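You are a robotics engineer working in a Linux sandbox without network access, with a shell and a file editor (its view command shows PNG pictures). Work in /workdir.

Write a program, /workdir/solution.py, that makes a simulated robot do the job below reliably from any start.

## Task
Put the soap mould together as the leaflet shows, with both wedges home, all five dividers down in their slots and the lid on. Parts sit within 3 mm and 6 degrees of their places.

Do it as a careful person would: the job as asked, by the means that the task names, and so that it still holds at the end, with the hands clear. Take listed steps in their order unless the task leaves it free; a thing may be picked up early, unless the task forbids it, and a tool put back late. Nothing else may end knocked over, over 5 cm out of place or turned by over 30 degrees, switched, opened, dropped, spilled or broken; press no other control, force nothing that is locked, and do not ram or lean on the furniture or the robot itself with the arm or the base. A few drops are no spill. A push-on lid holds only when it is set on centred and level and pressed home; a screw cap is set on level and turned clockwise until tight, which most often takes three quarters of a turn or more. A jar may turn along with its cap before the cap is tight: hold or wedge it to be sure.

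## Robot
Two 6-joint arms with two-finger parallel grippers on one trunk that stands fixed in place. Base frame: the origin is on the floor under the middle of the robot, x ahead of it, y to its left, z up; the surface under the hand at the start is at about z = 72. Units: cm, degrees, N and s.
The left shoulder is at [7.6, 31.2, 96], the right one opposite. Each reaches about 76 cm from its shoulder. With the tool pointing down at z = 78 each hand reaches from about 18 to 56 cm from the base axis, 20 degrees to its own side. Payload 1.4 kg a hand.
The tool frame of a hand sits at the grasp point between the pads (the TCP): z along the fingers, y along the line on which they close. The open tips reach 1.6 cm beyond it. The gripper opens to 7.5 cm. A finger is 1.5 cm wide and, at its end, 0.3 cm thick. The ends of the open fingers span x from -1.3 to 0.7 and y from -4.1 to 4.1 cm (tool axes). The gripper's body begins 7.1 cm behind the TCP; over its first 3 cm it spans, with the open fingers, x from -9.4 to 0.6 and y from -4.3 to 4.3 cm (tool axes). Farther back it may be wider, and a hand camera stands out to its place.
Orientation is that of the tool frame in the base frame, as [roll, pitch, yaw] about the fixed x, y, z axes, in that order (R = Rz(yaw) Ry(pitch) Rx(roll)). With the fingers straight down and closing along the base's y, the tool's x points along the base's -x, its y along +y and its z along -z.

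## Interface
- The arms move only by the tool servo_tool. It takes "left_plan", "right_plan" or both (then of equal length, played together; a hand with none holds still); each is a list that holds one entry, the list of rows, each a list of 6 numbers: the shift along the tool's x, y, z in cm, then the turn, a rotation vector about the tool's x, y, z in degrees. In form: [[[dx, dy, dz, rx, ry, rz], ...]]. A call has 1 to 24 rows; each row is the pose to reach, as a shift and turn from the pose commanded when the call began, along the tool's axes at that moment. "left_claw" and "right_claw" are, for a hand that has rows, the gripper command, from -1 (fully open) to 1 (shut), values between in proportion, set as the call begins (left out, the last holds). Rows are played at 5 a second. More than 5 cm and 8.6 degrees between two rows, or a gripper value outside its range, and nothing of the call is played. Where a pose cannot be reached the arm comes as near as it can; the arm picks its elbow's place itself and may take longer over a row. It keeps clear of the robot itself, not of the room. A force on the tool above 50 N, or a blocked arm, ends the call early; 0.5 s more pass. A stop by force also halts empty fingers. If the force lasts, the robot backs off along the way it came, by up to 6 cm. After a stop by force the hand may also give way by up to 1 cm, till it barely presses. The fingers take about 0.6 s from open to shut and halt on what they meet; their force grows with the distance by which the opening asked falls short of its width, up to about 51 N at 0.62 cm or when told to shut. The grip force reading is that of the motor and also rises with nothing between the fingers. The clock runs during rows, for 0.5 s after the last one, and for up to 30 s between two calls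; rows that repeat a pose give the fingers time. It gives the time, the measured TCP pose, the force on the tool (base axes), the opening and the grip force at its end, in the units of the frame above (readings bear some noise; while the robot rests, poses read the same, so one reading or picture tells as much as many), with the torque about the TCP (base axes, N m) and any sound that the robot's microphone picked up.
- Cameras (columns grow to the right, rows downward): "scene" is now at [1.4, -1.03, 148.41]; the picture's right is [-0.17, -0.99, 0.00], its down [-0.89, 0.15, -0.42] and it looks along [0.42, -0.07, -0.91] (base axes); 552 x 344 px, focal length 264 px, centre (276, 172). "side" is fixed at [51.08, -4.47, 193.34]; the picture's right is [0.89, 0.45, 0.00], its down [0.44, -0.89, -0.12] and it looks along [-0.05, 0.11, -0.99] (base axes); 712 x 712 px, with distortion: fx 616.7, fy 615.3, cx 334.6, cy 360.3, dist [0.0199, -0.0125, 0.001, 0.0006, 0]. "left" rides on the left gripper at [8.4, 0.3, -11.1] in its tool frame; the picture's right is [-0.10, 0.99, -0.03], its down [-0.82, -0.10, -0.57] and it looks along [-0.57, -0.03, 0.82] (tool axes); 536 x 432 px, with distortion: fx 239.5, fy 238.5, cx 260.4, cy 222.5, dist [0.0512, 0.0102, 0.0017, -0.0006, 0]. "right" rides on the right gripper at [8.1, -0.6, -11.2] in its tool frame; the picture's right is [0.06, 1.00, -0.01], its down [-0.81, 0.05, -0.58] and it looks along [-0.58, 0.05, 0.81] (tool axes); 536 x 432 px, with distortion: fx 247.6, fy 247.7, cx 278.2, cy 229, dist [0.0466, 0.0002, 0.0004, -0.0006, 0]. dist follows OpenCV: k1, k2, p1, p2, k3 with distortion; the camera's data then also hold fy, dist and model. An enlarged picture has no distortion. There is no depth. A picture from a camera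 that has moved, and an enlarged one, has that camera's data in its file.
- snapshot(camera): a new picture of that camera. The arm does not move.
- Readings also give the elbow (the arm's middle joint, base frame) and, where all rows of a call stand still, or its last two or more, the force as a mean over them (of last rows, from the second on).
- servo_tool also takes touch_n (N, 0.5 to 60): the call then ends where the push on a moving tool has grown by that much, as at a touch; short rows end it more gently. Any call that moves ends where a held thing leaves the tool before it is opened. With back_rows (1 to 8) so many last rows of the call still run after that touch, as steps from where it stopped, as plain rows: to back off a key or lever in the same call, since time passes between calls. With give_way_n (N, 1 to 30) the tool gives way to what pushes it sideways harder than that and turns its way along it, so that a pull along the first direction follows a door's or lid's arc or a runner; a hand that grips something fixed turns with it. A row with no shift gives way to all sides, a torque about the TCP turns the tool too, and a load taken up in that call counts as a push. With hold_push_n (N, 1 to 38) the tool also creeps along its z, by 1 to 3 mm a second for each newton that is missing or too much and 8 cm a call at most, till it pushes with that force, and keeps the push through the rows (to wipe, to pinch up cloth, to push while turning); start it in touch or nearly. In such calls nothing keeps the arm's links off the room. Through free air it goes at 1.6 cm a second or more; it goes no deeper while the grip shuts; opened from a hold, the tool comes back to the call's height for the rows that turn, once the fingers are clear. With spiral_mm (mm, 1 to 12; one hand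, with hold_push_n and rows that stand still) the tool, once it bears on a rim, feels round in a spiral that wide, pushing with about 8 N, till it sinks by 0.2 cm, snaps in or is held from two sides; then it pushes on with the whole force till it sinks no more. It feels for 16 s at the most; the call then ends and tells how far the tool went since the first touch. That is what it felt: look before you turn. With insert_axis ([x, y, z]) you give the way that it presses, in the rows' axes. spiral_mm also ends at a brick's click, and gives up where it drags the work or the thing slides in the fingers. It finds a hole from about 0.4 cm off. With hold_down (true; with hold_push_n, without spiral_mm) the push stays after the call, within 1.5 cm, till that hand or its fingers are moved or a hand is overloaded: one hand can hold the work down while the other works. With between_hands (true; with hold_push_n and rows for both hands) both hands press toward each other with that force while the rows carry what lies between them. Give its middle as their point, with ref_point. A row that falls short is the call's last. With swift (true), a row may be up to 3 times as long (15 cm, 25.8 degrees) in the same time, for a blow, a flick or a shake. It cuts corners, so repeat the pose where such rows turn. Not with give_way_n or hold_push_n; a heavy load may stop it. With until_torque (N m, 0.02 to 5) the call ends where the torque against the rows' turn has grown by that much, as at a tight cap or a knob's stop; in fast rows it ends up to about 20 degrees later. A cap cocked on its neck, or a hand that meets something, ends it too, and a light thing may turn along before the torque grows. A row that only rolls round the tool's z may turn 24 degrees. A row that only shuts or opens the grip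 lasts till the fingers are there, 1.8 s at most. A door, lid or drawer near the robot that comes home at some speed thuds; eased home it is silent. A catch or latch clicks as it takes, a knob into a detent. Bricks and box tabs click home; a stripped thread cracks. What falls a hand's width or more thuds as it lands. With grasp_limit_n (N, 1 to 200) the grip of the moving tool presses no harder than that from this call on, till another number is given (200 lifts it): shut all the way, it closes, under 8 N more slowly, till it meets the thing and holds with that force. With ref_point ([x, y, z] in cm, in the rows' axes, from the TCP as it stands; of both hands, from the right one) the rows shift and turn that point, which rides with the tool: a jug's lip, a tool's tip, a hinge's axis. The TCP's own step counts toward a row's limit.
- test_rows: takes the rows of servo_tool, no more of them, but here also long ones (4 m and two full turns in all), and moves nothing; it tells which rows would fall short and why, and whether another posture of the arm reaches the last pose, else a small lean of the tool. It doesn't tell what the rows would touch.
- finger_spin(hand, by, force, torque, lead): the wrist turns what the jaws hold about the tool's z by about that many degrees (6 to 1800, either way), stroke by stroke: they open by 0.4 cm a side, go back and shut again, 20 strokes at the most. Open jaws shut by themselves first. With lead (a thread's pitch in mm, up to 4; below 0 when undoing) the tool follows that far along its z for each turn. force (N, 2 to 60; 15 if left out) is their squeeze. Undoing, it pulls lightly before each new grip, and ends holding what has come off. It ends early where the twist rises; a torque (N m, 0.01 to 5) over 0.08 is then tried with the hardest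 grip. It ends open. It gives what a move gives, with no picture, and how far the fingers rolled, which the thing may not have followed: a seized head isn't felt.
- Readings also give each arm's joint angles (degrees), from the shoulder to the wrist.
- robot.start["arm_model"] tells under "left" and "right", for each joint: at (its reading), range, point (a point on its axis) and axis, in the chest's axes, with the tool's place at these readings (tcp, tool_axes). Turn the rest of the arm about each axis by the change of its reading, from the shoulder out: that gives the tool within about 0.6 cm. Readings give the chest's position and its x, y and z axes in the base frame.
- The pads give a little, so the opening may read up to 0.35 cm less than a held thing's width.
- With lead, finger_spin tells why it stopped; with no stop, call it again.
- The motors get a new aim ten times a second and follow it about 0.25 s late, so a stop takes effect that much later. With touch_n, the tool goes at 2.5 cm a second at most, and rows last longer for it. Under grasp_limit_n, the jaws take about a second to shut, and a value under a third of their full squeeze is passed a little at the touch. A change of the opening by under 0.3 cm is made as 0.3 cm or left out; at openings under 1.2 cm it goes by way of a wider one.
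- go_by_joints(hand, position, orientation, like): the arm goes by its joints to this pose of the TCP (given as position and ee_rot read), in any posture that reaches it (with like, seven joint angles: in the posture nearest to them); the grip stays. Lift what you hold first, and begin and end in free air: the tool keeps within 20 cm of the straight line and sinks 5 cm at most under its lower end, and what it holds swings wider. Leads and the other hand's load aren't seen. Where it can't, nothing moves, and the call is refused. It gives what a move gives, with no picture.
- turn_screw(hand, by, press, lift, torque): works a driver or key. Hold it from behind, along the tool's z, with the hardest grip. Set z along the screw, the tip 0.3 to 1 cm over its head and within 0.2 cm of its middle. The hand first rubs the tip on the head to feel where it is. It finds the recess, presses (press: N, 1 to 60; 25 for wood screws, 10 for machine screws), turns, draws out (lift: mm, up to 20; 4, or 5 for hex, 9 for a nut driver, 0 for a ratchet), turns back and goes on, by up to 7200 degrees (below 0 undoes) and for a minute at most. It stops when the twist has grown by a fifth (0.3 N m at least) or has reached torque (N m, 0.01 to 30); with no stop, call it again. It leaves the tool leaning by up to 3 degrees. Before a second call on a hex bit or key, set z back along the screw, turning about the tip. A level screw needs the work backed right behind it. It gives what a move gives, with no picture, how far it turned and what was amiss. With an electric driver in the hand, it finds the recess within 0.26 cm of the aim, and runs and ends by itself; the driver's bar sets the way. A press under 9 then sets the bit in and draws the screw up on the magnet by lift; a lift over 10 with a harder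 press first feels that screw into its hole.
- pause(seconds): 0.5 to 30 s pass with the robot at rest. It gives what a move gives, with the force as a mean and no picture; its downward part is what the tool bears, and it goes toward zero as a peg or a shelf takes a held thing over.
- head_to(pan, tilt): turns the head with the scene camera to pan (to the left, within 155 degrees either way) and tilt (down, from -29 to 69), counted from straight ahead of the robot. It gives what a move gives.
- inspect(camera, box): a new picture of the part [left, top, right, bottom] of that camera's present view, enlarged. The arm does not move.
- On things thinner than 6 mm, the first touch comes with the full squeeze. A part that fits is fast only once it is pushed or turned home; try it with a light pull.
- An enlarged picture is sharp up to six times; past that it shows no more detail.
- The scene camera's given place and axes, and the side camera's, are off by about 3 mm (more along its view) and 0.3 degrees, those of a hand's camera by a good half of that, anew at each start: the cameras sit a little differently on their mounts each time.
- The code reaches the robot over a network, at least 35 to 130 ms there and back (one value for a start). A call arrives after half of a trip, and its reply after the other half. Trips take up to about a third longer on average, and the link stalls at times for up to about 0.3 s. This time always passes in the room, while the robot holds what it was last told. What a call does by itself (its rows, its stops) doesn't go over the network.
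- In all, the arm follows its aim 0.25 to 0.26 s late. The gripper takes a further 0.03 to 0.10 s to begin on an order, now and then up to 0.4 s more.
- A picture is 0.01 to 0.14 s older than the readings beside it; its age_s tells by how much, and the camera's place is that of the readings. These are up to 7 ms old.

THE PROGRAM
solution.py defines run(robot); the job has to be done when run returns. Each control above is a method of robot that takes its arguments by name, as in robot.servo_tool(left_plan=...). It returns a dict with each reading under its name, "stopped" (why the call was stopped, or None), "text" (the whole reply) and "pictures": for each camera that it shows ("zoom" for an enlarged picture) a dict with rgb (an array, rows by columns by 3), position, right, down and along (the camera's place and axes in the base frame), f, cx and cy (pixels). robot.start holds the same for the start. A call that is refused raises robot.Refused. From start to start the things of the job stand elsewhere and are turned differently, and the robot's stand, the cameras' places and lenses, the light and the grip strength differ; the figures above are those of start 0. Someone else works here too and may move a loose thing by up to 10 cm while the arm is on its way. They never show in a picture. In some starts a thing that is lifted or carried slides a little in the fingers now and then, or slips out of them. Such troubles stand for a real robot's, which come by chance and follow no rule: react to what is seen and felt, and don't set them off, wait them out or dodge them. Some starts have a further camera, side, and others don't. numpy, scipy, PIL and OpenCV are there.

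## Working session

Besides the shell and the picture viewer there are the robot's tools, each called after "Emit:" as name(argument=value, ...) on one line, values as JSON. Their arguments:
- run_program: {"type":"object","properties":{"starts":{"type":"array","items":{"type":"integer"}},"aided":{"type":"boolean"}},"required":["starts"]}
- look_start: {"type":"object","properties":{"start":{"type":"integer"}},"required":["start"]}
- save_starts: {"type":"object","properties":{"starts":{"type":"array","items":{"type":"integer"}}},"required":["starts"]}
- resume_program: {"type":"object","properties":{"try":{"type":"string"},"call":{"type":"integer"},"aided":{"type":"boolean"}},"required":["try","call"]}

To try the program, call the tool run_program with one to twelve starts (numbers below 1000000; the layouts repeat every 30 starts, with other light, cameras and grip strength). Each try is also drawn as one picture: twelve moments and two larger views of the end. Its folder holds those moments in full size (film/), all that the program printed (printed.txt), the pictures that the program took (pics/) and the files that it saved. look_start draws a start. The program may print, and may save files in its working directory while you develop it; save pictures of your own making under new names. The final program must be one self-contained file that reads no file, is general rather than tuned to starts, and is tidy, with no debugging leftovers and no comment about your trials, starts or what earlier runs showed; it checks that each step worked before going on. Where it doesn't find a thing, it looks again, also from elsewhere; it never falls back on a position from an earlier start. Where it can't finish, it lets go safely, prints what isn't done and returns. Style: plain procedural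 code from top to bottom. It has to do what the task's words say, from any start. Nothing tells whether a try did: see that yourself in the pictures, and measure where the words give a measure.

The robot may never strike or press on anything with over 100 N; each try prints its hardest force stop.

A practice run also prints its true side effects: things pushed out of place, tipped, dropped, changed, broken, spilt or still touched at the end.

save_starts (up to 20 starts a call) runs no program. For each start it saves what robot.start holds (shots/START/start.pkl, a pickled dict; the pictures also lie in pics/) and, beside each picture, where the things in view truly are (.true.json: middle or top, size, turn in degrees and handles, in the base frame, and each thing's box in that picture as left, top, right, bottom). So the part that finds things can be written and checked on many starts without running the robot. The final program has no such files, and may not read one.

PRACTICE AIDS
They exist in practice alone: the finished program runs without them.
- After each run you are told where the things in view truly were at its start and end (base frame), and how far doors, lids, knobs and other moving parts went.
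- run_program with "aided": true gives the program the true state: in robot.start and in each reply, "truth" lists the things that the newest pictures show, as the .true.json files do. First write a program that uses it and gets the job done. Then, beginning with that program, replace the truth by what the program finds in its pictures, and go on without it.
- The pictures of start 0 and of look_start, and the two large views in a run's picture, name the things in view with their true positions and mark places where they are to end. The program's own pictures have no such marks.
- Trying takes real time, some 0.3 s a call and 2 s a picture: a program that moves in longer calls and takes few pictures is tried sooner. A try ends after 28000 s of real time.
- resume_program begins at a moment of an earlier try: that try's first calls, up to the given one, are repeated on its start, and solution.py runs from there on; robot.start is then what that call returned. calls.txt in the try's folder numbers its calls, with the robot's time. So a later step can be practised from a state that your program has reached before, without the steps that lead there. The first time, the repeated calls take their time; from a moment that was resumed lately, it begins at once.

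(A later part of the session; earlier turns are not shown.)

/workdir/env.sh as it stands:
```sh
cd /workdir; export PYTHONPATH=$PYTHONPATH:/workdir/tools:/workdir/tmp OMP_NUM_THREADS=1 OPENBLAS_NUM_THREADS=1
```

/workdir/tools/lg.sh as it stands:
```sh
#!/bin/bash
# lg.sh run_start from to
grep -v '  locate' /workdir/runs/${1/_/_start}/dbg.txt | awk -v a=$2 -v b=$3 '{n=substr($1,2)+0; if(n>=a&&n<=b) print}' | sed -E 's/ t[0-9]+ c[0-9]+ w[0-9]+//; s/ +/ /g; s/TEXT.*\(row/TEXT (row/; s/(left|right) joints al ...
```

View /workdir/runs/027_start156/film.png

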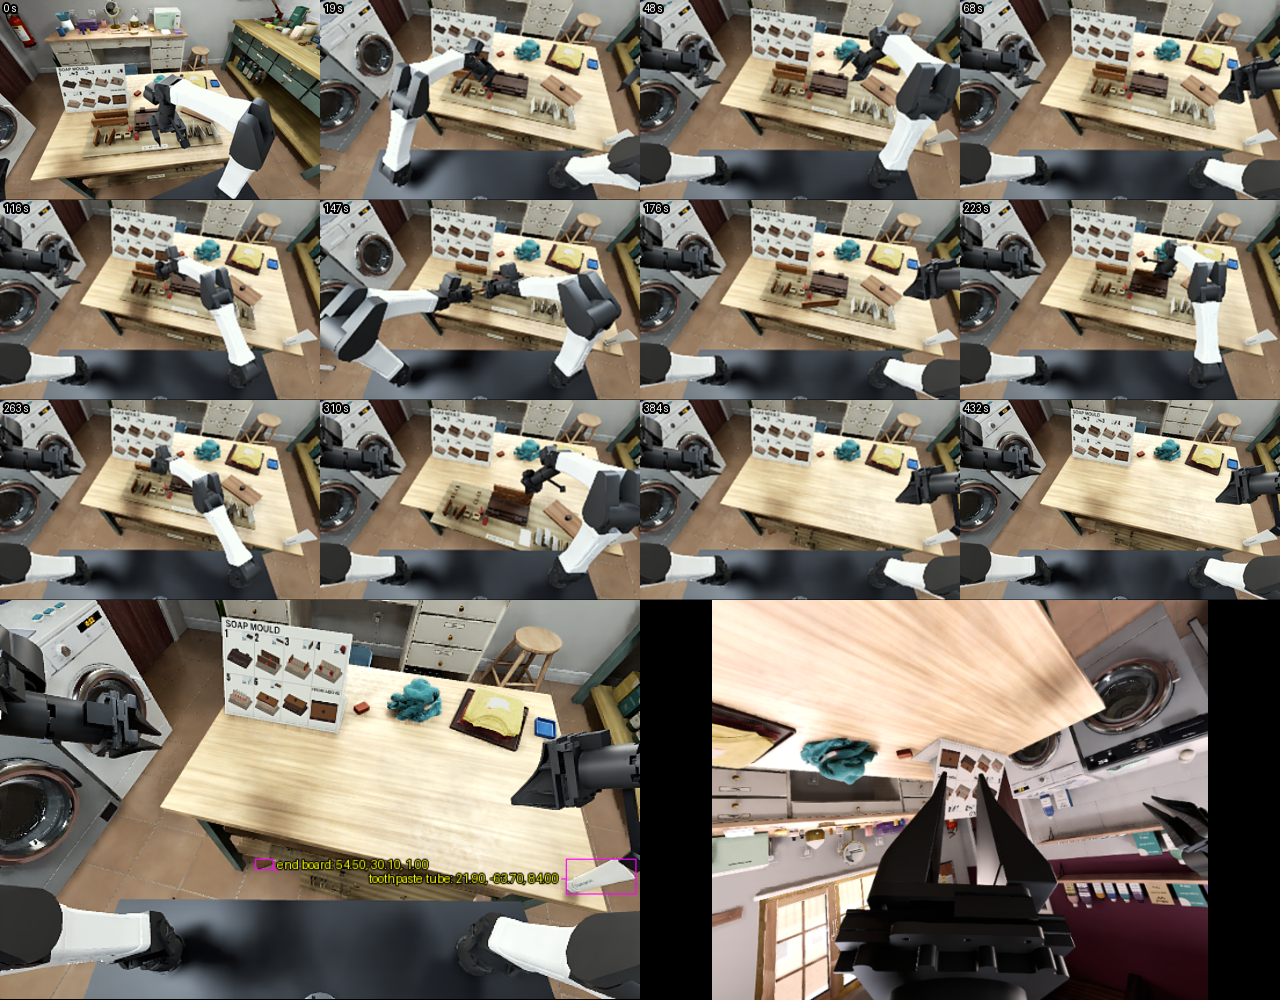

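```bash
. /workdir/env.sh; awk '{n=substr($1,2)+0; if(n>=150&&n<=196) print}' runs/027_start156/dbg.txt | cut -c1-200; cat tools/calls.py; cat tools/dv.py; ls runs/027_start156 runs/027_start156/film; ls runs/027_start156/pics | wc -l
```

```text
[150 p65 t251 c77 w448]   locate right 65 True 0.78 491 [-0.02 -0.01 -0.02 -0.02 -0.04  0.  ]
[152 p66 t253 c77 w450]   locate right 66 True 0.78 511 [-0.03 -0.06  0.02 -0.04  0.06  0.02]
[152 p66 t253 c78 w450]  line_up True 7 [-0.13 -0.07 -0.22 -0.   -0.02  0.03]
[159 p66 t267 c78 w470] STOPPED servo_tool stopped in row 4 (right hand): the held thing left the tool; the commanded pose is now the measured one
[162 p67 t269 c78 w475]   locate right 67 True 0.72 357 [-0.11 -0.41  0.1  -0.07  0.28  0.32]
[163 p68 t269 c78 w476]   locate scene 68 True 0.86 524 [ 0.01 -0.23  0.01 -0.1   0.03  0.19]
[163 p68 t269 c79 w477]  track side False 0.79 [-0.  0.  0. -0.  0.  0.] [67, 68]
[163 p68 t269 c79 w477]  picked True 1.38
[163 p68 t269 c79 w477]  INSERT right 0.0 [ 0.   -4.39  4.77]
[167 p69 t277 c80 w495]   locate right 69 True 0.72 685 [-0.79  0.67  0.35  1.04 -0.11  0.18]
[168 p70 t277 c80 w496]   locate scene 70 True 0.8 786 [-0.96  0.44 -0.15  0.14 -0.36 -0.19]
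[169 p71 t277 c80 w497]   locate left 71 True 0.62 871 [-0.82 -0.39  0.83 -0.   -0.06  0.32]
[169 p71 t277 c82 w499]  track side False 0.79 [ 0.  0.  0. -0. -0. -0.] [69, 70, 71]
[169 p71 t277 c82 w499]  line_up False 3 [-1.42  6.85  4.82 16.82  3.09  0.97]
[169 p71 t277 c82 w499]  insert False 1.26 hold [ 0.  0.  0.  0. -0.  0.]
[171 p72 t282 c82 w510]   locate right 72 False 0.19 735 [-0.  0.  0. -0. -0. -0.]
[171 p72 t282 c84 w512]   locate right 72 False 0.17 688 [-0.  0.  0. -0. -0. -0.]
[172 p73 t282 c84 w516]   locate scene 73 False 0.21 900 [ 0.  0. -0.  0. -0.  0.]
[172 p73 t282 c86 w518]   locate scene 73 False 0.19 900 [ 0.  0. -0.  0. -0.  0.]
[173 p74 t282 c86 w521]   locate left 74 False 0.27 869 [-0. -0. -0.  0.  0.  0.]
[173 p74 t282 c88 w523]   locate left 74 False 0.25 900 [-0. -0. -0.  0.  0.  0.]
[173 p74 t282 c88 w523]  track side False 0.79 [ 0.  0.  0. -0. -0.  0.] []
[174 p75 t282 c88 w528]   locate scene 75 False 0.24 900 [ 0.  0. -0.  0. -0.  0.]
[174 p75 t282 c90 w529]   locate scene 75 False 0.22 900 [ 0.  0. -0.  0. -0.  0.]
[176 p77 t282 c91 w537]   locate scene 77 True 0.69 900 [ 0.01 -0.06  0.14 -0.19 -0.2  -0.03]
[176 p77 t282 c91 w537] SPOT True [  49.05  -17.3    77.68 -105.92]
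[176 p77 t282 c91 w537]  INSERT right 0.0 [ 0.   -4.39  4.77]
[176 p77 t282 c91 w538]  route right side gap 0.81 0.81 0 2.4 zone 0.81 0
[179 p78 t295 c92 w550]   locate right 78 False 0.18 725 [-0. -0.  0. -0.  0. -0.]
[179 p78 t295 c93 w552]   locate right 78 False 0.19 775 [-0. -0.  0. -0.  0. -0.]
[180 p79 t295 c94 w556]   locate scene 79 False 0.22 900 [-0.  0.  0.  0.  0.  0.]
[180 p79 t295 c95 w558]   locate scene 79 False 0.2 900 [-0.  0.  0.  0.  0.  0.]
[181 p80 t295 c95 w562]   locate left 80 False 0.24 900 [-0.  0.  0. -0. -0. -0.]
[181 p80 t295 c97 w564]   locate left 80 False 0.24 900 [-0.  0.  0. -0. -0. -0.]
[181 p80 t295 c97 w564]  track side False 0.79 [ 0.  0.  0.  0. -0. -0.] []
[181 p80 t295 c97 w564]  line_up False 3 [ 0.3   0.64  1.16  0.93 -0.31 -0.55]
[181 p80 t295 c97 w564]  insert False 1.26 hold [ 0.  0.  0.  0. -0.  0.]
[184 p81 t304 c97 w576]   locate right 81 False 0.16 706 [-0.  0. -0.  0.  0. -0.]
[184 p81 t304 c99 w577]   locate right 81 False 0.23 710 [-0.  0. -0.  0.  0. -0.]
[185 p82 t304 c99 w582]   locate scene 82 False 0.21 900 [-0.  0.  0. -0.  0. -0.]
[185 p82 t304 c100 w583]   locate scene 82 False 0.27 850 [-0.  0.  0. -0.  0. -0.]
[186 p83 t304 c101 w588]   locate left 83 False 0.23 900 [-0.  0.  0. -0. -0. -0.]
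[186 p83 t304 c103 w590]   locate left 83 False 0.25 900 [-0.  0.  0. -0. -0. -0.]
[186 p83 t304 c103 w590]  track side False 0.79 [ 0. -0.  0. -0.  0.  0.] []
[187 p84 t304 c103 w595]   locate scene 84 False 0.21 900 [-0.  0.  0. -0.  0. -0.]
[187 p84 t304 c105 w597]   locate scene 84 False 0.19 900 [-0.  0.  0. -0.  0. -0.]
[189 p86 t304 c106 w605]   locate scene 86 True 0.66 900 [ 0.    0.   -0.    0.06 -0.2   0.05]
[189 p86 t304 c106 w605] SPOT True [  40.77  -15.56   77.68 -108.07]
[189 p86 t304 c106 w606]  INSERT right 0.0 [ 0.   -4.39  4.77]
[192 p87 t318 c107 w619]   locate right 87 False 0.24 739 [-0. -0. -0. -0. -0.  0.]
[192 p87 t318 c109 w621]   locate right 87 False 0.23 745 [-0. -0. -0. -0. -0.  0.]
[193 p88 t318 c109 w626]   locate scene 88 False 0.2 829 [ 0.  0.  0. -0. -0.  0.]
[193 p88 t318 c110 w627]   locate scene 88 False 0.24 832 [ 0.  0.  0. -0. -0.  0.]
[194 p89 t318 c111 w631]   locate left 89 False 0.27 900 [-0. -0.  0.  0.  0.  0.]
[194 p89 t318 c112 w633]   locate left 89 False 0.3 900 [-0. -0.  0.  0.  0.  0.]
[194 p89 t318 c112 w633]  track side False 0.79 [ 0.  0.  0. -0.  0.  0.] []
[194 p89 t318 c112 w633]  line_up False 3 [-1.16  3.87  1.36 10.88  1.52  2.58]
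[194 p89 t318 c112 w633]  insert False 1.26 hold [-0. -0.  0. -0.  0.  0.]
[195 p89 t325 c113 w644] TEXT 0.0, 0.0], [0.0, 1.0, 0.0], [0.0, 0.0, 1.0]] head pan, tilt: [0.0, 58.0] heard: thud, thud, thud, thud
[196 p89 t326 c113 w647] TEXT 0.0, 0.0], [0.0, 1.0, 0.0], [0.0, 0.0, 1.0]] head pan, tilt: [0.0, 58.0] heard: thud, thud, thud, thud
"""calls.py run from to: the moves with the tool in the mould frame"""
from dv import *
L=load(sys.argv[1])
for n in range(int(sys.argv[2]),int(sys.argv[3])+1):
    name,kw,rep=L.log[n]
    if name!='servo_tool': continue
    h='left' if 'left_plan' in kw else 'right';a=job.arms[h];q=inverse(a,read_pose(rep,h));t=tool_at(a,q)
    print(n,h[0],len(kw[h+'_plan'][0]),*[round(v,2) for k,v in kw.items() if 'plan' not in k],'|',t[:3,3],t[:3,2],'bend %.0f'%q[2],'open',rep[h+'_opening'],rep[h+'_grasp_force'],rep[h+'_wrist_force'],(rep['stopped'] or '')[:17])
"""offline helpers: load a run's log and views"""
import glob,pickle,sys,time
from sol import *
import sol
sol._D.out=sys.stdout
def load(run):
    if not run.startswith('/'): run='/workdir/runs/'+run.replace('_','_start') if 'start' not in run else '/workdir/runs/'+run
    L=pickle.load(open(run+'/log.pkl','rb'));job.colours={};vars(job).update(vars(L.job))
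    for a in job.arms.values(): a.setbacks=[];a.held=None
    L.files=sorted(glob.glob(run+'/pics/*_zoom.png'),key=lambda f:int(f.split('/')[-1].split('_')[0]));L.run=run
    return L
def view(L,n):
    v=[v for v in L.views if v.npic==n][0];v.rgb=cv2.imread(L.files[n-1-len(L.views)])[...,::-1].copy()
    v.image=np.log(cv2.GaussianBlur(v.rgb.astype(np.float32),(0,0),.8)+20);v.tints={};return v
def overlay(v,parts=None,z=2,robot=False):
    im=cv2.resize((255*(v.rgb/255.)**.8).astype(np.uint8),None,fx=z,fy=z,interpolation=cv2.INTER_CUBIC)
    parts=getattr(v,'parts',[]) if parts is None else parts
    B=[(job.shapes['board'],np.eye(4))]+[(job.shapes[k],p) for k,p in parts]
    for i,b in enumerate(B):
        for p in project(v,outline(v,[b],B,9999)[0]): cv2.circle(im,tuple(np.rint(((p+.5)*z-.5)*16).astype(int).tolist()),10,(0,255,0) if i==0 else(0,120,255),-1,cv2.LINE_AA,4)
    if robot:
        for s,f in v.robot:
            P=project(v,moved(v.pose@f,s.rim))
            for p in P[in_frame(v,P)]: cv2.circle(im,tuple(np.rint(((p+.5)*z-.5)*16).astype(int).tolist()),10,(255,0,255),-1,cv2.LINE_AA,4)
    cv2.putText(im,'%d %s %.2f'%(v.npic,v.camera,getattr(v,'share',0)),(4,18),0,.6,(255,255,0),2)
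    return im
def sheet(ims,cols,out='/workdir/tmp/a.png'):
    H=max(i.shape[0] for i in ims);W=max(i.shape[1] for i in ims);M=np.zeros((-(-len(ims)//cols)*H,cols*W,3),np.uint8)
    for k,i in enumerate(ims): M[k//cols*H:k//cols*H+i.shape[0],k%cols*W:k%cols*W+i.shape[1]]=i
    cv2.imwrite(out,M[...,::-1])
if __name__=='__main__':
    L=load(sys.argv[1]);z=float(sys.argv[2]);ns=sys.argv[3:]
    sheet([overlay(view(L,int(n.strip('r'))),z=z) if n[-1]!='r' else cv2.resize(view(L,int(n[:-1])).rgb,None,fx=z,fy=z) for n in ns],min(len(ns),int(3.1/z)))
KN={'slotted side':'side','end board':'end board','divider':'divider','wedge':'wedge','mould lid':'lid'}
def truth(L,tr=None):
    """true parts as (kind, centre in mould frame, yaw, tilt)"""
    al=[t for _,_,r in L.log for t in r.get('truth') or []];b=[t for t in al if t['name']=='mould base'][0]
    yaw=b['yaw'];k=b['size'][0]/23.2;c=np.r_[b['centre'][:2],b['foot_top_z'][0]]
    d=np.mean([t['centre'] for t in L.log[0][2]['truth'] if t['name']=='slotted side'],0)-c;y2=np.degrees(np.arctan2(d[1],d[0])-np.arctan2(1.45,-26.6))
    if abs(y2-yaw)<.7: yaw=y2
    I=inv(pose(c,yaw*Z))
    return [(KN[t['name']],moved(I,np.array([t['centre']]))[0],(t['yaw']-yaw+180)%360-180,t.get('tilt',0)) for t in(tr or L.log[0][2]['truth']) if t['name'] in KN]
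def reshape():
    sc=job.scale;make_shapes();job.scale=sc
    for s in job.shapes.values(): stretch(s,sc)
runs/027_start156:
calls.txt
dbg.txt
film
film.png
log.pkl
pics
printed.txt
solution.py

runs/027_start156/film:
00_0s.png
01_19s.png
02_48s.png
03_68s.png
04_116s.png
05_147s.png
06_176s.png
07_223s.png
08_263s.png
09_310s.png
10_384s.png
11_432s.png
352
```

```bash
. /workdir/env.sh; tools/lg.sh 027_186 130 430 | grep -v " hunt" | head -100
```

```text
[134 p56] STOPPED servo_tool stopped in row 1 (right hand): the held thing left the tool; the commanded pose is now the measured one
[137 p56] picked False 4.93
[139 p58] track side True .75 [-.19 -.04 -.03 -. -.12 .04] [57, 58]
[139 p58] PICK side right [-26.02 4.16 3.2 ] w 1.31 slack .94 cost 41.64 lean 36.0 .0 to [ . -4.41 4.85]
[144 p60] track side True .75 [ . -. .03 .11 .15 .02] [59, 60]
[148 p62] line_up True 4 [ .01 .04 -.04 -.15 .05 -.11]
[154 p62] STOPPED servo_tool stopped in row 4 (right hand): the held thing left the tool; the commanded pose is now the measured one
[157 p62] picked False 4.93
[159 p64] track side True .9 [ -.13 .57 .04 -12.6 .29 -.06] [63, 64]
[159 p64] PUSH [-25.88 5.06 6.52] [ .84 -8.9 -2.8 ]
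[174 p69] track side False .9 [ . . . -. . .] [67, 68, 69]
[174 p69] forget side [-25.4 -3.18 3.27]
[174 p69] SEARCH side [-25.4 -3.18 3.27]
[183 p74] state s4/3
[183 p74] state s4/3
[183 p74] missing []
[184 p74] PICK side right [-26.12 3.7 3.22] w 1.31 slack 1.07 cost 27.25 lean 24.0 .0 to [ . -4.41 4.85]
[188 p76] track side True .86 [-.03 . .08 .37 -.24 . ] [75, 76]
[192 p78] line_up True 4 [ .01 .02 -.03 .14 .08 -.02]
[198 p78] STOPPED servo_tool stopped in row 4 (right hand): the held thing left the tool; the commanded pose is now the measured one
[202 p78] picked False 3.89
[204 p80] track side False .86 [-. . . -. -. .] [79, 80]
[204 p80] forget side [-26.15 3.68 3.29]
[204 p80] SEARCH side [-26.15 3.68 3.29]
[213 p85] state s4/3
[213 p85] state s4/3
[213 p85] missing []
[214 p85] PICK side right [-26.13 4.27 3.17] w 1.31 slack .57 cost 38.36 lean 30.0 .0 to [ . -4.41 4.85]
[218 p87] track side True .62 [ .01 -.02 .05 -.34 -.41 .04] [86, 87]
[220 p88] line_up True 3 [ .1 .04 .02 -.13 .1 -.08]
[223 p88] picked False 3.2
[225 p90] track side True .69 [ .01 -.02 .02 -.17 .32 .08] [89, 90]
[225 p90] PICK side right [-26.11 4.22 3.24] w 1.31 slack 1.4 cost 46.22 lean 42.0 .0 to [ . -4.41 4.85]
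[229 p92] track side True .83 [-.02 .01 . .01 -.01 -.05] [91, 92]
[231 p93] line_up True 3 [ .02 .07 .08 -.03 .18 -.07]
[236 p93] STOPPED servo_tool stopped in row 4 (right hand): the held thing left the tool; the commanded pose is now the measured one
[239 p93] picked False 5.54
[241 p95] track side True .67 [ .05 -.13 .12 -.85 1.34 .22] [94, 95]
[241 p95] PICK side right [-26.08 4.1 3.36] w 1.31 slack 1.26 cost 54.76 lean 42.0 .0 to [ . -4.41 4.85]
[246 p97] track side True .65 [ .03 -. .01 .16 -.16 .01] [96, 97]
[248 p98] line_up True 3 [ .18 .11 .16 -.28 .36 .23]
[258 p98] picked False 5.33
[260 p100] track side True .71 [-.38 .07 -.32 .48 -1.94 -.45] [99, 100]
[261 p100] PICK side left [-26.43 4.16 3.06] w 1.31 slack 1.4 cost 60.93 lean 36.0 0 to [ -3. -17. 3.25]
[266 p103] track side True .89 [ .05 -.04 .14 -.06 .83 .1 ] [101, 102, 103]
[272 p106] line_up True 6 [-.08 .03 -.14 -.06 .15 -.06]
[278 p106] STOPPED servo_tool stopped in row 4 (left hand): the held thing left the tool; the commanded pose is now the measured one
[281 p106] picked False 5.29
[284 p109] track side True .84 [.03 .01 .05 .22 .02 .09] [107, 108, 109]
[286 p109] PICK side right [-26.35 4.14 3.24] w 1.31 slack .67 cost 62.66 lean 36.0 .0 to [ . -4.41 4.85]
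[290 p111] track side True .72 [-.01 -. .01 .24 -.04 .06] [110, 111]
[296 p114] line_up True 5 [-.04 -.03 -.04 -.12 . -.2 ]
[300 p114] STOPPED servo_tool stopped in row 4 (right hand): the held thing left the tool; the commanded pose is now the measured one
[306 p114] picked False 3.71
[308 p116] track side True .93 [ -.1 .58 .03 -13.12 .18 -.14] [115, 116]
[308 p116] PUSH [-26.19 5.06 6.53] [ 4.17 6.95 -2.8 ]
[320 p119] track side False .93 [-. . -. -. -. -.] [119]
[320 p119] forget side [-22.8 10.81 3.28]
[320 p119] SEARCH side [-22.8 10.81 3.28]
[329 p124] state s4/3
[329 p124] track side True .64 [-.01 .01 -.02 -.06 -.05 -.05] [121, 122, 123, 124]
[329 p124] state s4/3
[329 p124] missing []
[329 p124] PUSH [-26.09 4.91 6.46] [ 4.4 6.87 -2.8 ]
[341 p128] track side False .64 [ . -. . -. . -.] [127, 128]
[341 p128] forget side [-22.48 10.71 3.19]
[341 p128] SEARCH side [-22.48 10.71 3.19]
[350 p133] state s4/3
[350 p133] state s4/3
[350 p133] missing []
[350 p133] PUSH [-25.84 4.93 6.45] [-4.39 .04 -2.8 ]
[361 p138] track side True .85 [ 2.05 -.62 -.04 11.2 .17 .06] [136, 137, 138]
[363 p138] PICK side right [-27.44 4.11 3.27] w 1.31 slack .57 cost 45.97 lean 30.0 .0 to [ . -4.41 4.85]
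[367 p140] track side True .74 [ .04 .01 -.03 .23 -.22 . ] [139, 140]
[367 p140] line_up True 2 [ .13 .09 .13 .05 -.03 .11]
[373 p140] STOPPED servo_tool stopped in row 4 (right hand): the held thing left the tool; the commanded pose is now the measured one
[378 p140] picked False 3.2
[380 p142] track side True .79 [-.08 .23 .01 -.35 .15 -. ] [141, 142]
[382 p142] PICK side left [-27.49 4.35 3.25] w 1.31 slack 1.4 cost 54.82 lean 42.0 0 to [ -3. -17. 3.25]
[388 p145] track side True .88 [-.02 -.01 . -.01 -.11 -.13] [143, 144, 145]
[392 p147] line_up True 5 [-.03 -.11 -.04 .25 .11 -.19]
[398 p147] STOPPED servo_tool stopped in row 4 (left hand): the held thing left the tool; the commanded pose is now the measured one
[401 p147] picked False 6.08
[404 p150] track side True .89 [ -.02 .38 .03 -12.76 .1 . ] [148, 149, 150]
[404 p150] PUSH [-27.26 5.06 6.54] [ 9.49 7.56 -2.8 ]
[418 p154] track side False .89 [ . . . . -. .] [153, 154]
[418 p154] forget side [-18.82 11.66 3.28]
[418 p154] SEARCH side [-18.82 11.66 3.28]
[426 p159] state s4/3
[426 p159] state s4/3
[426 p159] missing []
[427 p159] end 366 MB
```

```bash
. /workdir/env.sh; python tools/calls.py 027_156 150 170; python tools/calls.py 027_186 125 202; python tools/dv.py 027_156 1 66 67 68 69 70 71
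```

```text
151 r 5 | [-21.65  20.05  10.51] [-0.54  0.47 -0.7 ] bend 21 open 4.86 0.1 [1.0, 0.3, 0.1] 
153 r 8 | [-21.87  20.3    6.35] [-0.54  0.47 -0.69] bend 28 open 4.86 0.1 [-0.8, 0.0, 0.2] 
154 r 4 | [-21.84  20.32   5.23] [-0.54  0.47 -0.69] bend 29 open 4.86 0.0 [-0.5, -0.4, 0.1] 
155 r 2 4 1.0 | [-22.04  19.89   4.8 ] [-0.54  0.46 -0.7 ] bend 29 open 3.06 2.0 [0.3, -0.1, 0.1] 
156 r 4 | [-21.95  19.54   5.35] [-0.55  0.44 -0.71] bend 29 open 2.49 6.0 [-1.9, -0.1, 0.3] 
157 r 4 | [-21.88  19.09   5.47] [-0.54  0.42 -0.73] bend 28 open 2.1 4.3 [0.4, 1.8, -0.9] 
158 r 4 | [-21.81  18.96   6.55] [-0.54  0.42 -0.73] bend 26 open 1.92 2.5 [0.6, 1.6, -1.1] 
159 r 4 | [-21.9   19.05   8.33] [-0.54  0.43 -0.73] bend 24 open 1.59 6.2 [-2.8, -1.4, 0.0] stopped in row 4 
160 r 2 200 1.0 | [-21.81  18.65   8.4 ] [-0.54  0.41 -0.74] bend 24 open 1.41 50.7 [4.5, 2.5, 1.7] 
161 r 3 | [-21.69  18.66   8.28] [-0.53  0.41 -0.74] bend 24 open 1.38 50.5 [-3.2, 1.7, 3.1] 
165 r 16 | [ 3.53 19.03 15.79] [-0.56  0.17 -0.81] bend 52 open 1.29 45.2 [3.6, -0.8, 3.3] 
166 r 4 | [ 3.35 19.77 14.62] [-0.56  0.19 -0.8 ] bend 54 open 1.26 43.9 [6.5, -1.1, 4.1] 
170 r 6 | [ 5.29 13.55 13.34] [-0.51 -0.04 -0.86] bend 54 open 1.26 42.9 [0.2, -0.6, 1.3] 
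126 r 5 | [-18.53   4.52  10.69] [-0.5   0.51 -0.7 ] bend 16 open 4.86 0.1 [5.3, 3.7, -0.3] 
128 r 9 | [-18.43   4.33   5.67] [-0.5   0.51 -0.7 ] bend 28 open 4.86 0.2 [-1.0, -0.6, 1.3] 
129 r 4 | [-18.44   4.37   4.85] [-0.5   0.51 -0.7 ] bend 29 open 4.86 0.0 [-1.3, 0.2, 0.0] 
130 r 2 4 1.0 | [-18.72   3.63   4.21] [-0.51  0.48 -0.71] bend 30 open 2.59 2.6 [0.8, 1.1, 1.2] 
131 r 4 | [-18.75   3.59   4.35] [-0.51  0.48 -0.72] bend 28 open 2.48 3.2 [4.8, 2.6, -1.2] 
132 r 4 | [-18.49   3.29   5.2 ] [-0.5   0.46 -0.73] bend 27 open 2.16 5.6 [-0.9, 0.2, -0.3] 
133 r 4 | [-18.75   3.97   7.55] [-0.5   0.49 -0.71] bend 23 open 1.15 0.1 [0.8, 1.1, 1.0] 
134 r 2 200 1.0 | [-18.86   4.11   8.58] [-0.51  0.49 -0.7 ] bend 24 open 0.0 36.1 [0.2, 1.2, 0.0] stopped in row 1 
135 r 2 200 -0.31 | [-18.99   4.33   9.19] [-0.52  0.51 -0.69] bend 24 open 4.93 0.0 [-0.1, 0.2, -0.3] 
136 r 5 | [-18.33   4.27  11.23] [-0.5   0.51 -0.7 ] bend 20 open 4.93 0.1 [-0.5, -0.3, -0.6] 
137 r 2 | [-18.45   4.42  13.14] [-0.5   0.52 -0.69] bend 17 open 4.93 0.1 [-1.2, -1.3, -0.7] 
141 r 6 -0.31 | [-18.8    4.49  11.71] [-0.5   0.51 -0.7 ] bend 11 open 4.93 0.0 [4.1, 1.9, -0.9] 
142 r 4 | [-18.56   4.39   9.7 ] [-0.49  0.5  -0.71] bend 15 open 4.93 0.2 [-0.6, 0.1, -0.6] 
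145 r 5 | [-18.58   4.28   9.96] [-0.5   0.5  -0.71] bend 18 open 4.93 0.1 [1.3, 0.7, 0.3] 
147 r 5 | [-18.64   4.3   10.28] [-0.5   0.5  -0.71] bend 18 open 4.93 0.1 [1.3, 0.2, 0.4] 
149 r 9 | [-18.86   4.51   6.43] [-0.51  0.51 -0.7 ] bend 26 open 4.93 0.0 [-0.2, -0.5, 0.8] 
150 r 4 | [-18.84   4.43   5.08] [-0.51  0.51 -0.7 ] bend 28 open 4.93 0.1 [4.6, 2.6, 0.5] 
151 r 2 4 1.0 | [-19.14   3.53   4.41] [-0.51  0.48 -0.71] bend 28 open 2.45 4.9 [-1.3, 0.9, 1.9] 
152 r 4 | [-19.1    3.51   4.55] [-0.51  0.48 -0.71] bend 28 open 2.45 3.9 [0.2, 0.7, -0.6] 
153 r 4 | [-18.92   3.17   5.45] [-0.51  0.46 -0.73] bend 26 open 2.05 5.8 [-3.8, 0.3, -0.9] 
154 r 4 | [-18.95   3.79   7.39] [-0.51  0.49 -0.71] bend 24 open 1.55 0.6 [-2.8, -0.6, 0.3] stopped in row 4 
155 r 2 200 1.0 | [-19.21   3.88   8.02] [-0.52  0.49 -0.7 ] bend 24 open 0.0 39.3 [4.9, 2.6, 0.1] 
156 r 2 200 -0.31 | [-19.07   3.78   7.66] [-0.51  0.49 -0.71] bend 24 open 4.93 0.0 [-0.4, -0.4, -0.1] 
157 r 6 | [-18.87   4.29  12.75] [-0.51  0.51 -0.7 ] bend 10 open 4.93 0.1 [3.5, 1.8, -0.6] 
161 r 19 | [ 27.48 -22.23  35.21] [-0.36  0.55 -0.75] bend 83 open 4.93 0.1 [0.6, -0.1, 0.0] 
162 l 15 1.0 | [-24.85 -12.99  23.38] [ 0.12  0.55 -0.83] bend 51 open 0.0 35.6 [-1.6, 1.1, -0.8] 
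163 l 14 1.0 | [-25.7    3.9   11.67] [-0.11  0.68 -0.73] bend 39 open 0.0 35.7 [1.1, -0.6, 0.5] 
164 l 4 | [-25.67   4.02   9.75] [-0.11  0.68 -0.73] bend 41 open 0.0 35.6 [1.5, 0.4, 0.1] 
166 l 3 | [-25.8    3.9    8.68] [-0.11  0.68 -0.73] bend 43 open 0.0 35.5 [0.1, 0.0, 0.5] 
168 l 14 | [-25.6    2.87   7.48] [-0.11  0.74 -0.66] bend 59 open 0.0 36.0 [3.5, -2.3, 3.6] 
169 l 13 | [-25.28  -5.04   3.97] [-0.12  0.66 -0.74] bend 82 open 0.0 35.2 [1.2, -0.3, -0.3] 
170 l 9 | [-25.21  -4.91  11.7 ] [-0.12  0.67 -0.73] bend 77 open 0.0 35.7 [-0.2, 0.3, -1.4] 
171 l 2 | [-25.21  -4.94  12.5 ] [-0.12  0.67 -0.74] bend 76 open 0.0 34.8 [-0.2, -0.5, 0.0] 
175 l 14 | [-31.35 -25.17  28.67] [ 0.41  0.61 -0.68] bend 84 open 0.0 35.3 [-1.5, -0.9, -0.8] 
176 l 13 | [-37.77 -36.34  33.98] [ 0.56  0.58 -0.59] bend 86 open 0.0 35.4 [0.9, 0.0, 1.4] 
180 l 15 -1.0 | [-28.14 -11.76  17.97] [ 0.18  0.36 -0.92] bend 57 open 7.49 0.1 [-2.0, 1.4, -1.1] 
182 l 12 -1.0 | [-16.2  -14.42  16.53] [-0.51  0.47 -0.72] bend 53 open 7.49 0.0 [-0.2, 1.1, 0.0] 
184 l 18 | [-37.7  -36.36  33.94] [ 0.56  0.58 -0.59] bend 86 open 7.49 0.1 [0.4, 0.2, -0.3] 
185 r 18 -0.05 | [-18.81   2.52  11.58] [-0.51  0.53 -0.68] bend 34 open 3.92 0.1 [-3.0, -1.7, -0.5] 
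186 r 4 | [-18.91   2.44  10.68] [-0.51  0.53 -0.68] bend 36 open 3.92 0.1 [0.0, -0.3, 0.2] 
189 r 5 | [-18.98   2.3   10.16] [-0.51  0.53 -0.68] bend 37 open 3.92 0.1 [0.3, -0.2, 1.0] 
191 r 5 | [-18.87   2.11   9.66] [-0.5   0.53 -0.69] bend 37 open 3.92 0.0 [1.2, -0.1, 0.6] 
193 r 8 | [-18.76   2.86   4.94] [-0.49  0.52 -0.7 ] bend 37 open 3.92 0.0 [-1.6, -1.1, 0.2] 
194 r 2 | [-18.83   3.09   4.85] [-0.49  0.53 -0.69] bend 36 open 3.92 0.0 [-2.4, -0.8, 0.6] 
195 r 2 4 1.0 | [-18.96   3.2    4.82] [-0.5   0.52 -0.69] bend 36 open 2.48 7.8 [-0.5, -0.2, 0.3] 
196 r 4 | [-18.93   3.09   5.1 ] [-0.5   0.52 -0.7 ] bend 35 open 2.38 2.4 [-0.7, -0.5, -0.1] 
197 r 4 | [-18.75   2.81   6.  ] [-0.49  0.5  -0.71] bend 34 open 1.94 4.3 [0.8, 0.9, -1.7] 
198 r 4 | [-18.91   3.1    7.8 ] [-0.5   0.51 -0.7 ] bend 31 open 1.73 0.0 [-1.9, -0.8, -1.3] stopped in row 4 
199 r 2 200 1.0 | [-19.06   3.21   7.96] [-0.5   0.52 -0.69] bend 31 open 0.0 40.1 [-0.6, -0.2, -0.8] 
200 r 2 200 -0.05 | [-19.1    3.2    7.99] [-0.5   0.52 -0.69] bend 31 open 3.89 0.1 [-0.2, -0.4, -0.9] 
201 r 5 | [-18.78   2.26  10.62] [-0.5   0.52 -0.7 ] bend 33 open 3.89 0.1 [4.0, 2.6, -0.2] 
202 r 2 | [-18.78   2.13  11.28] [-0.49  0.51 -0.7 ] bend 32 open 3.89 0.0 [-0.3, 0.9, 0.0] 
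```

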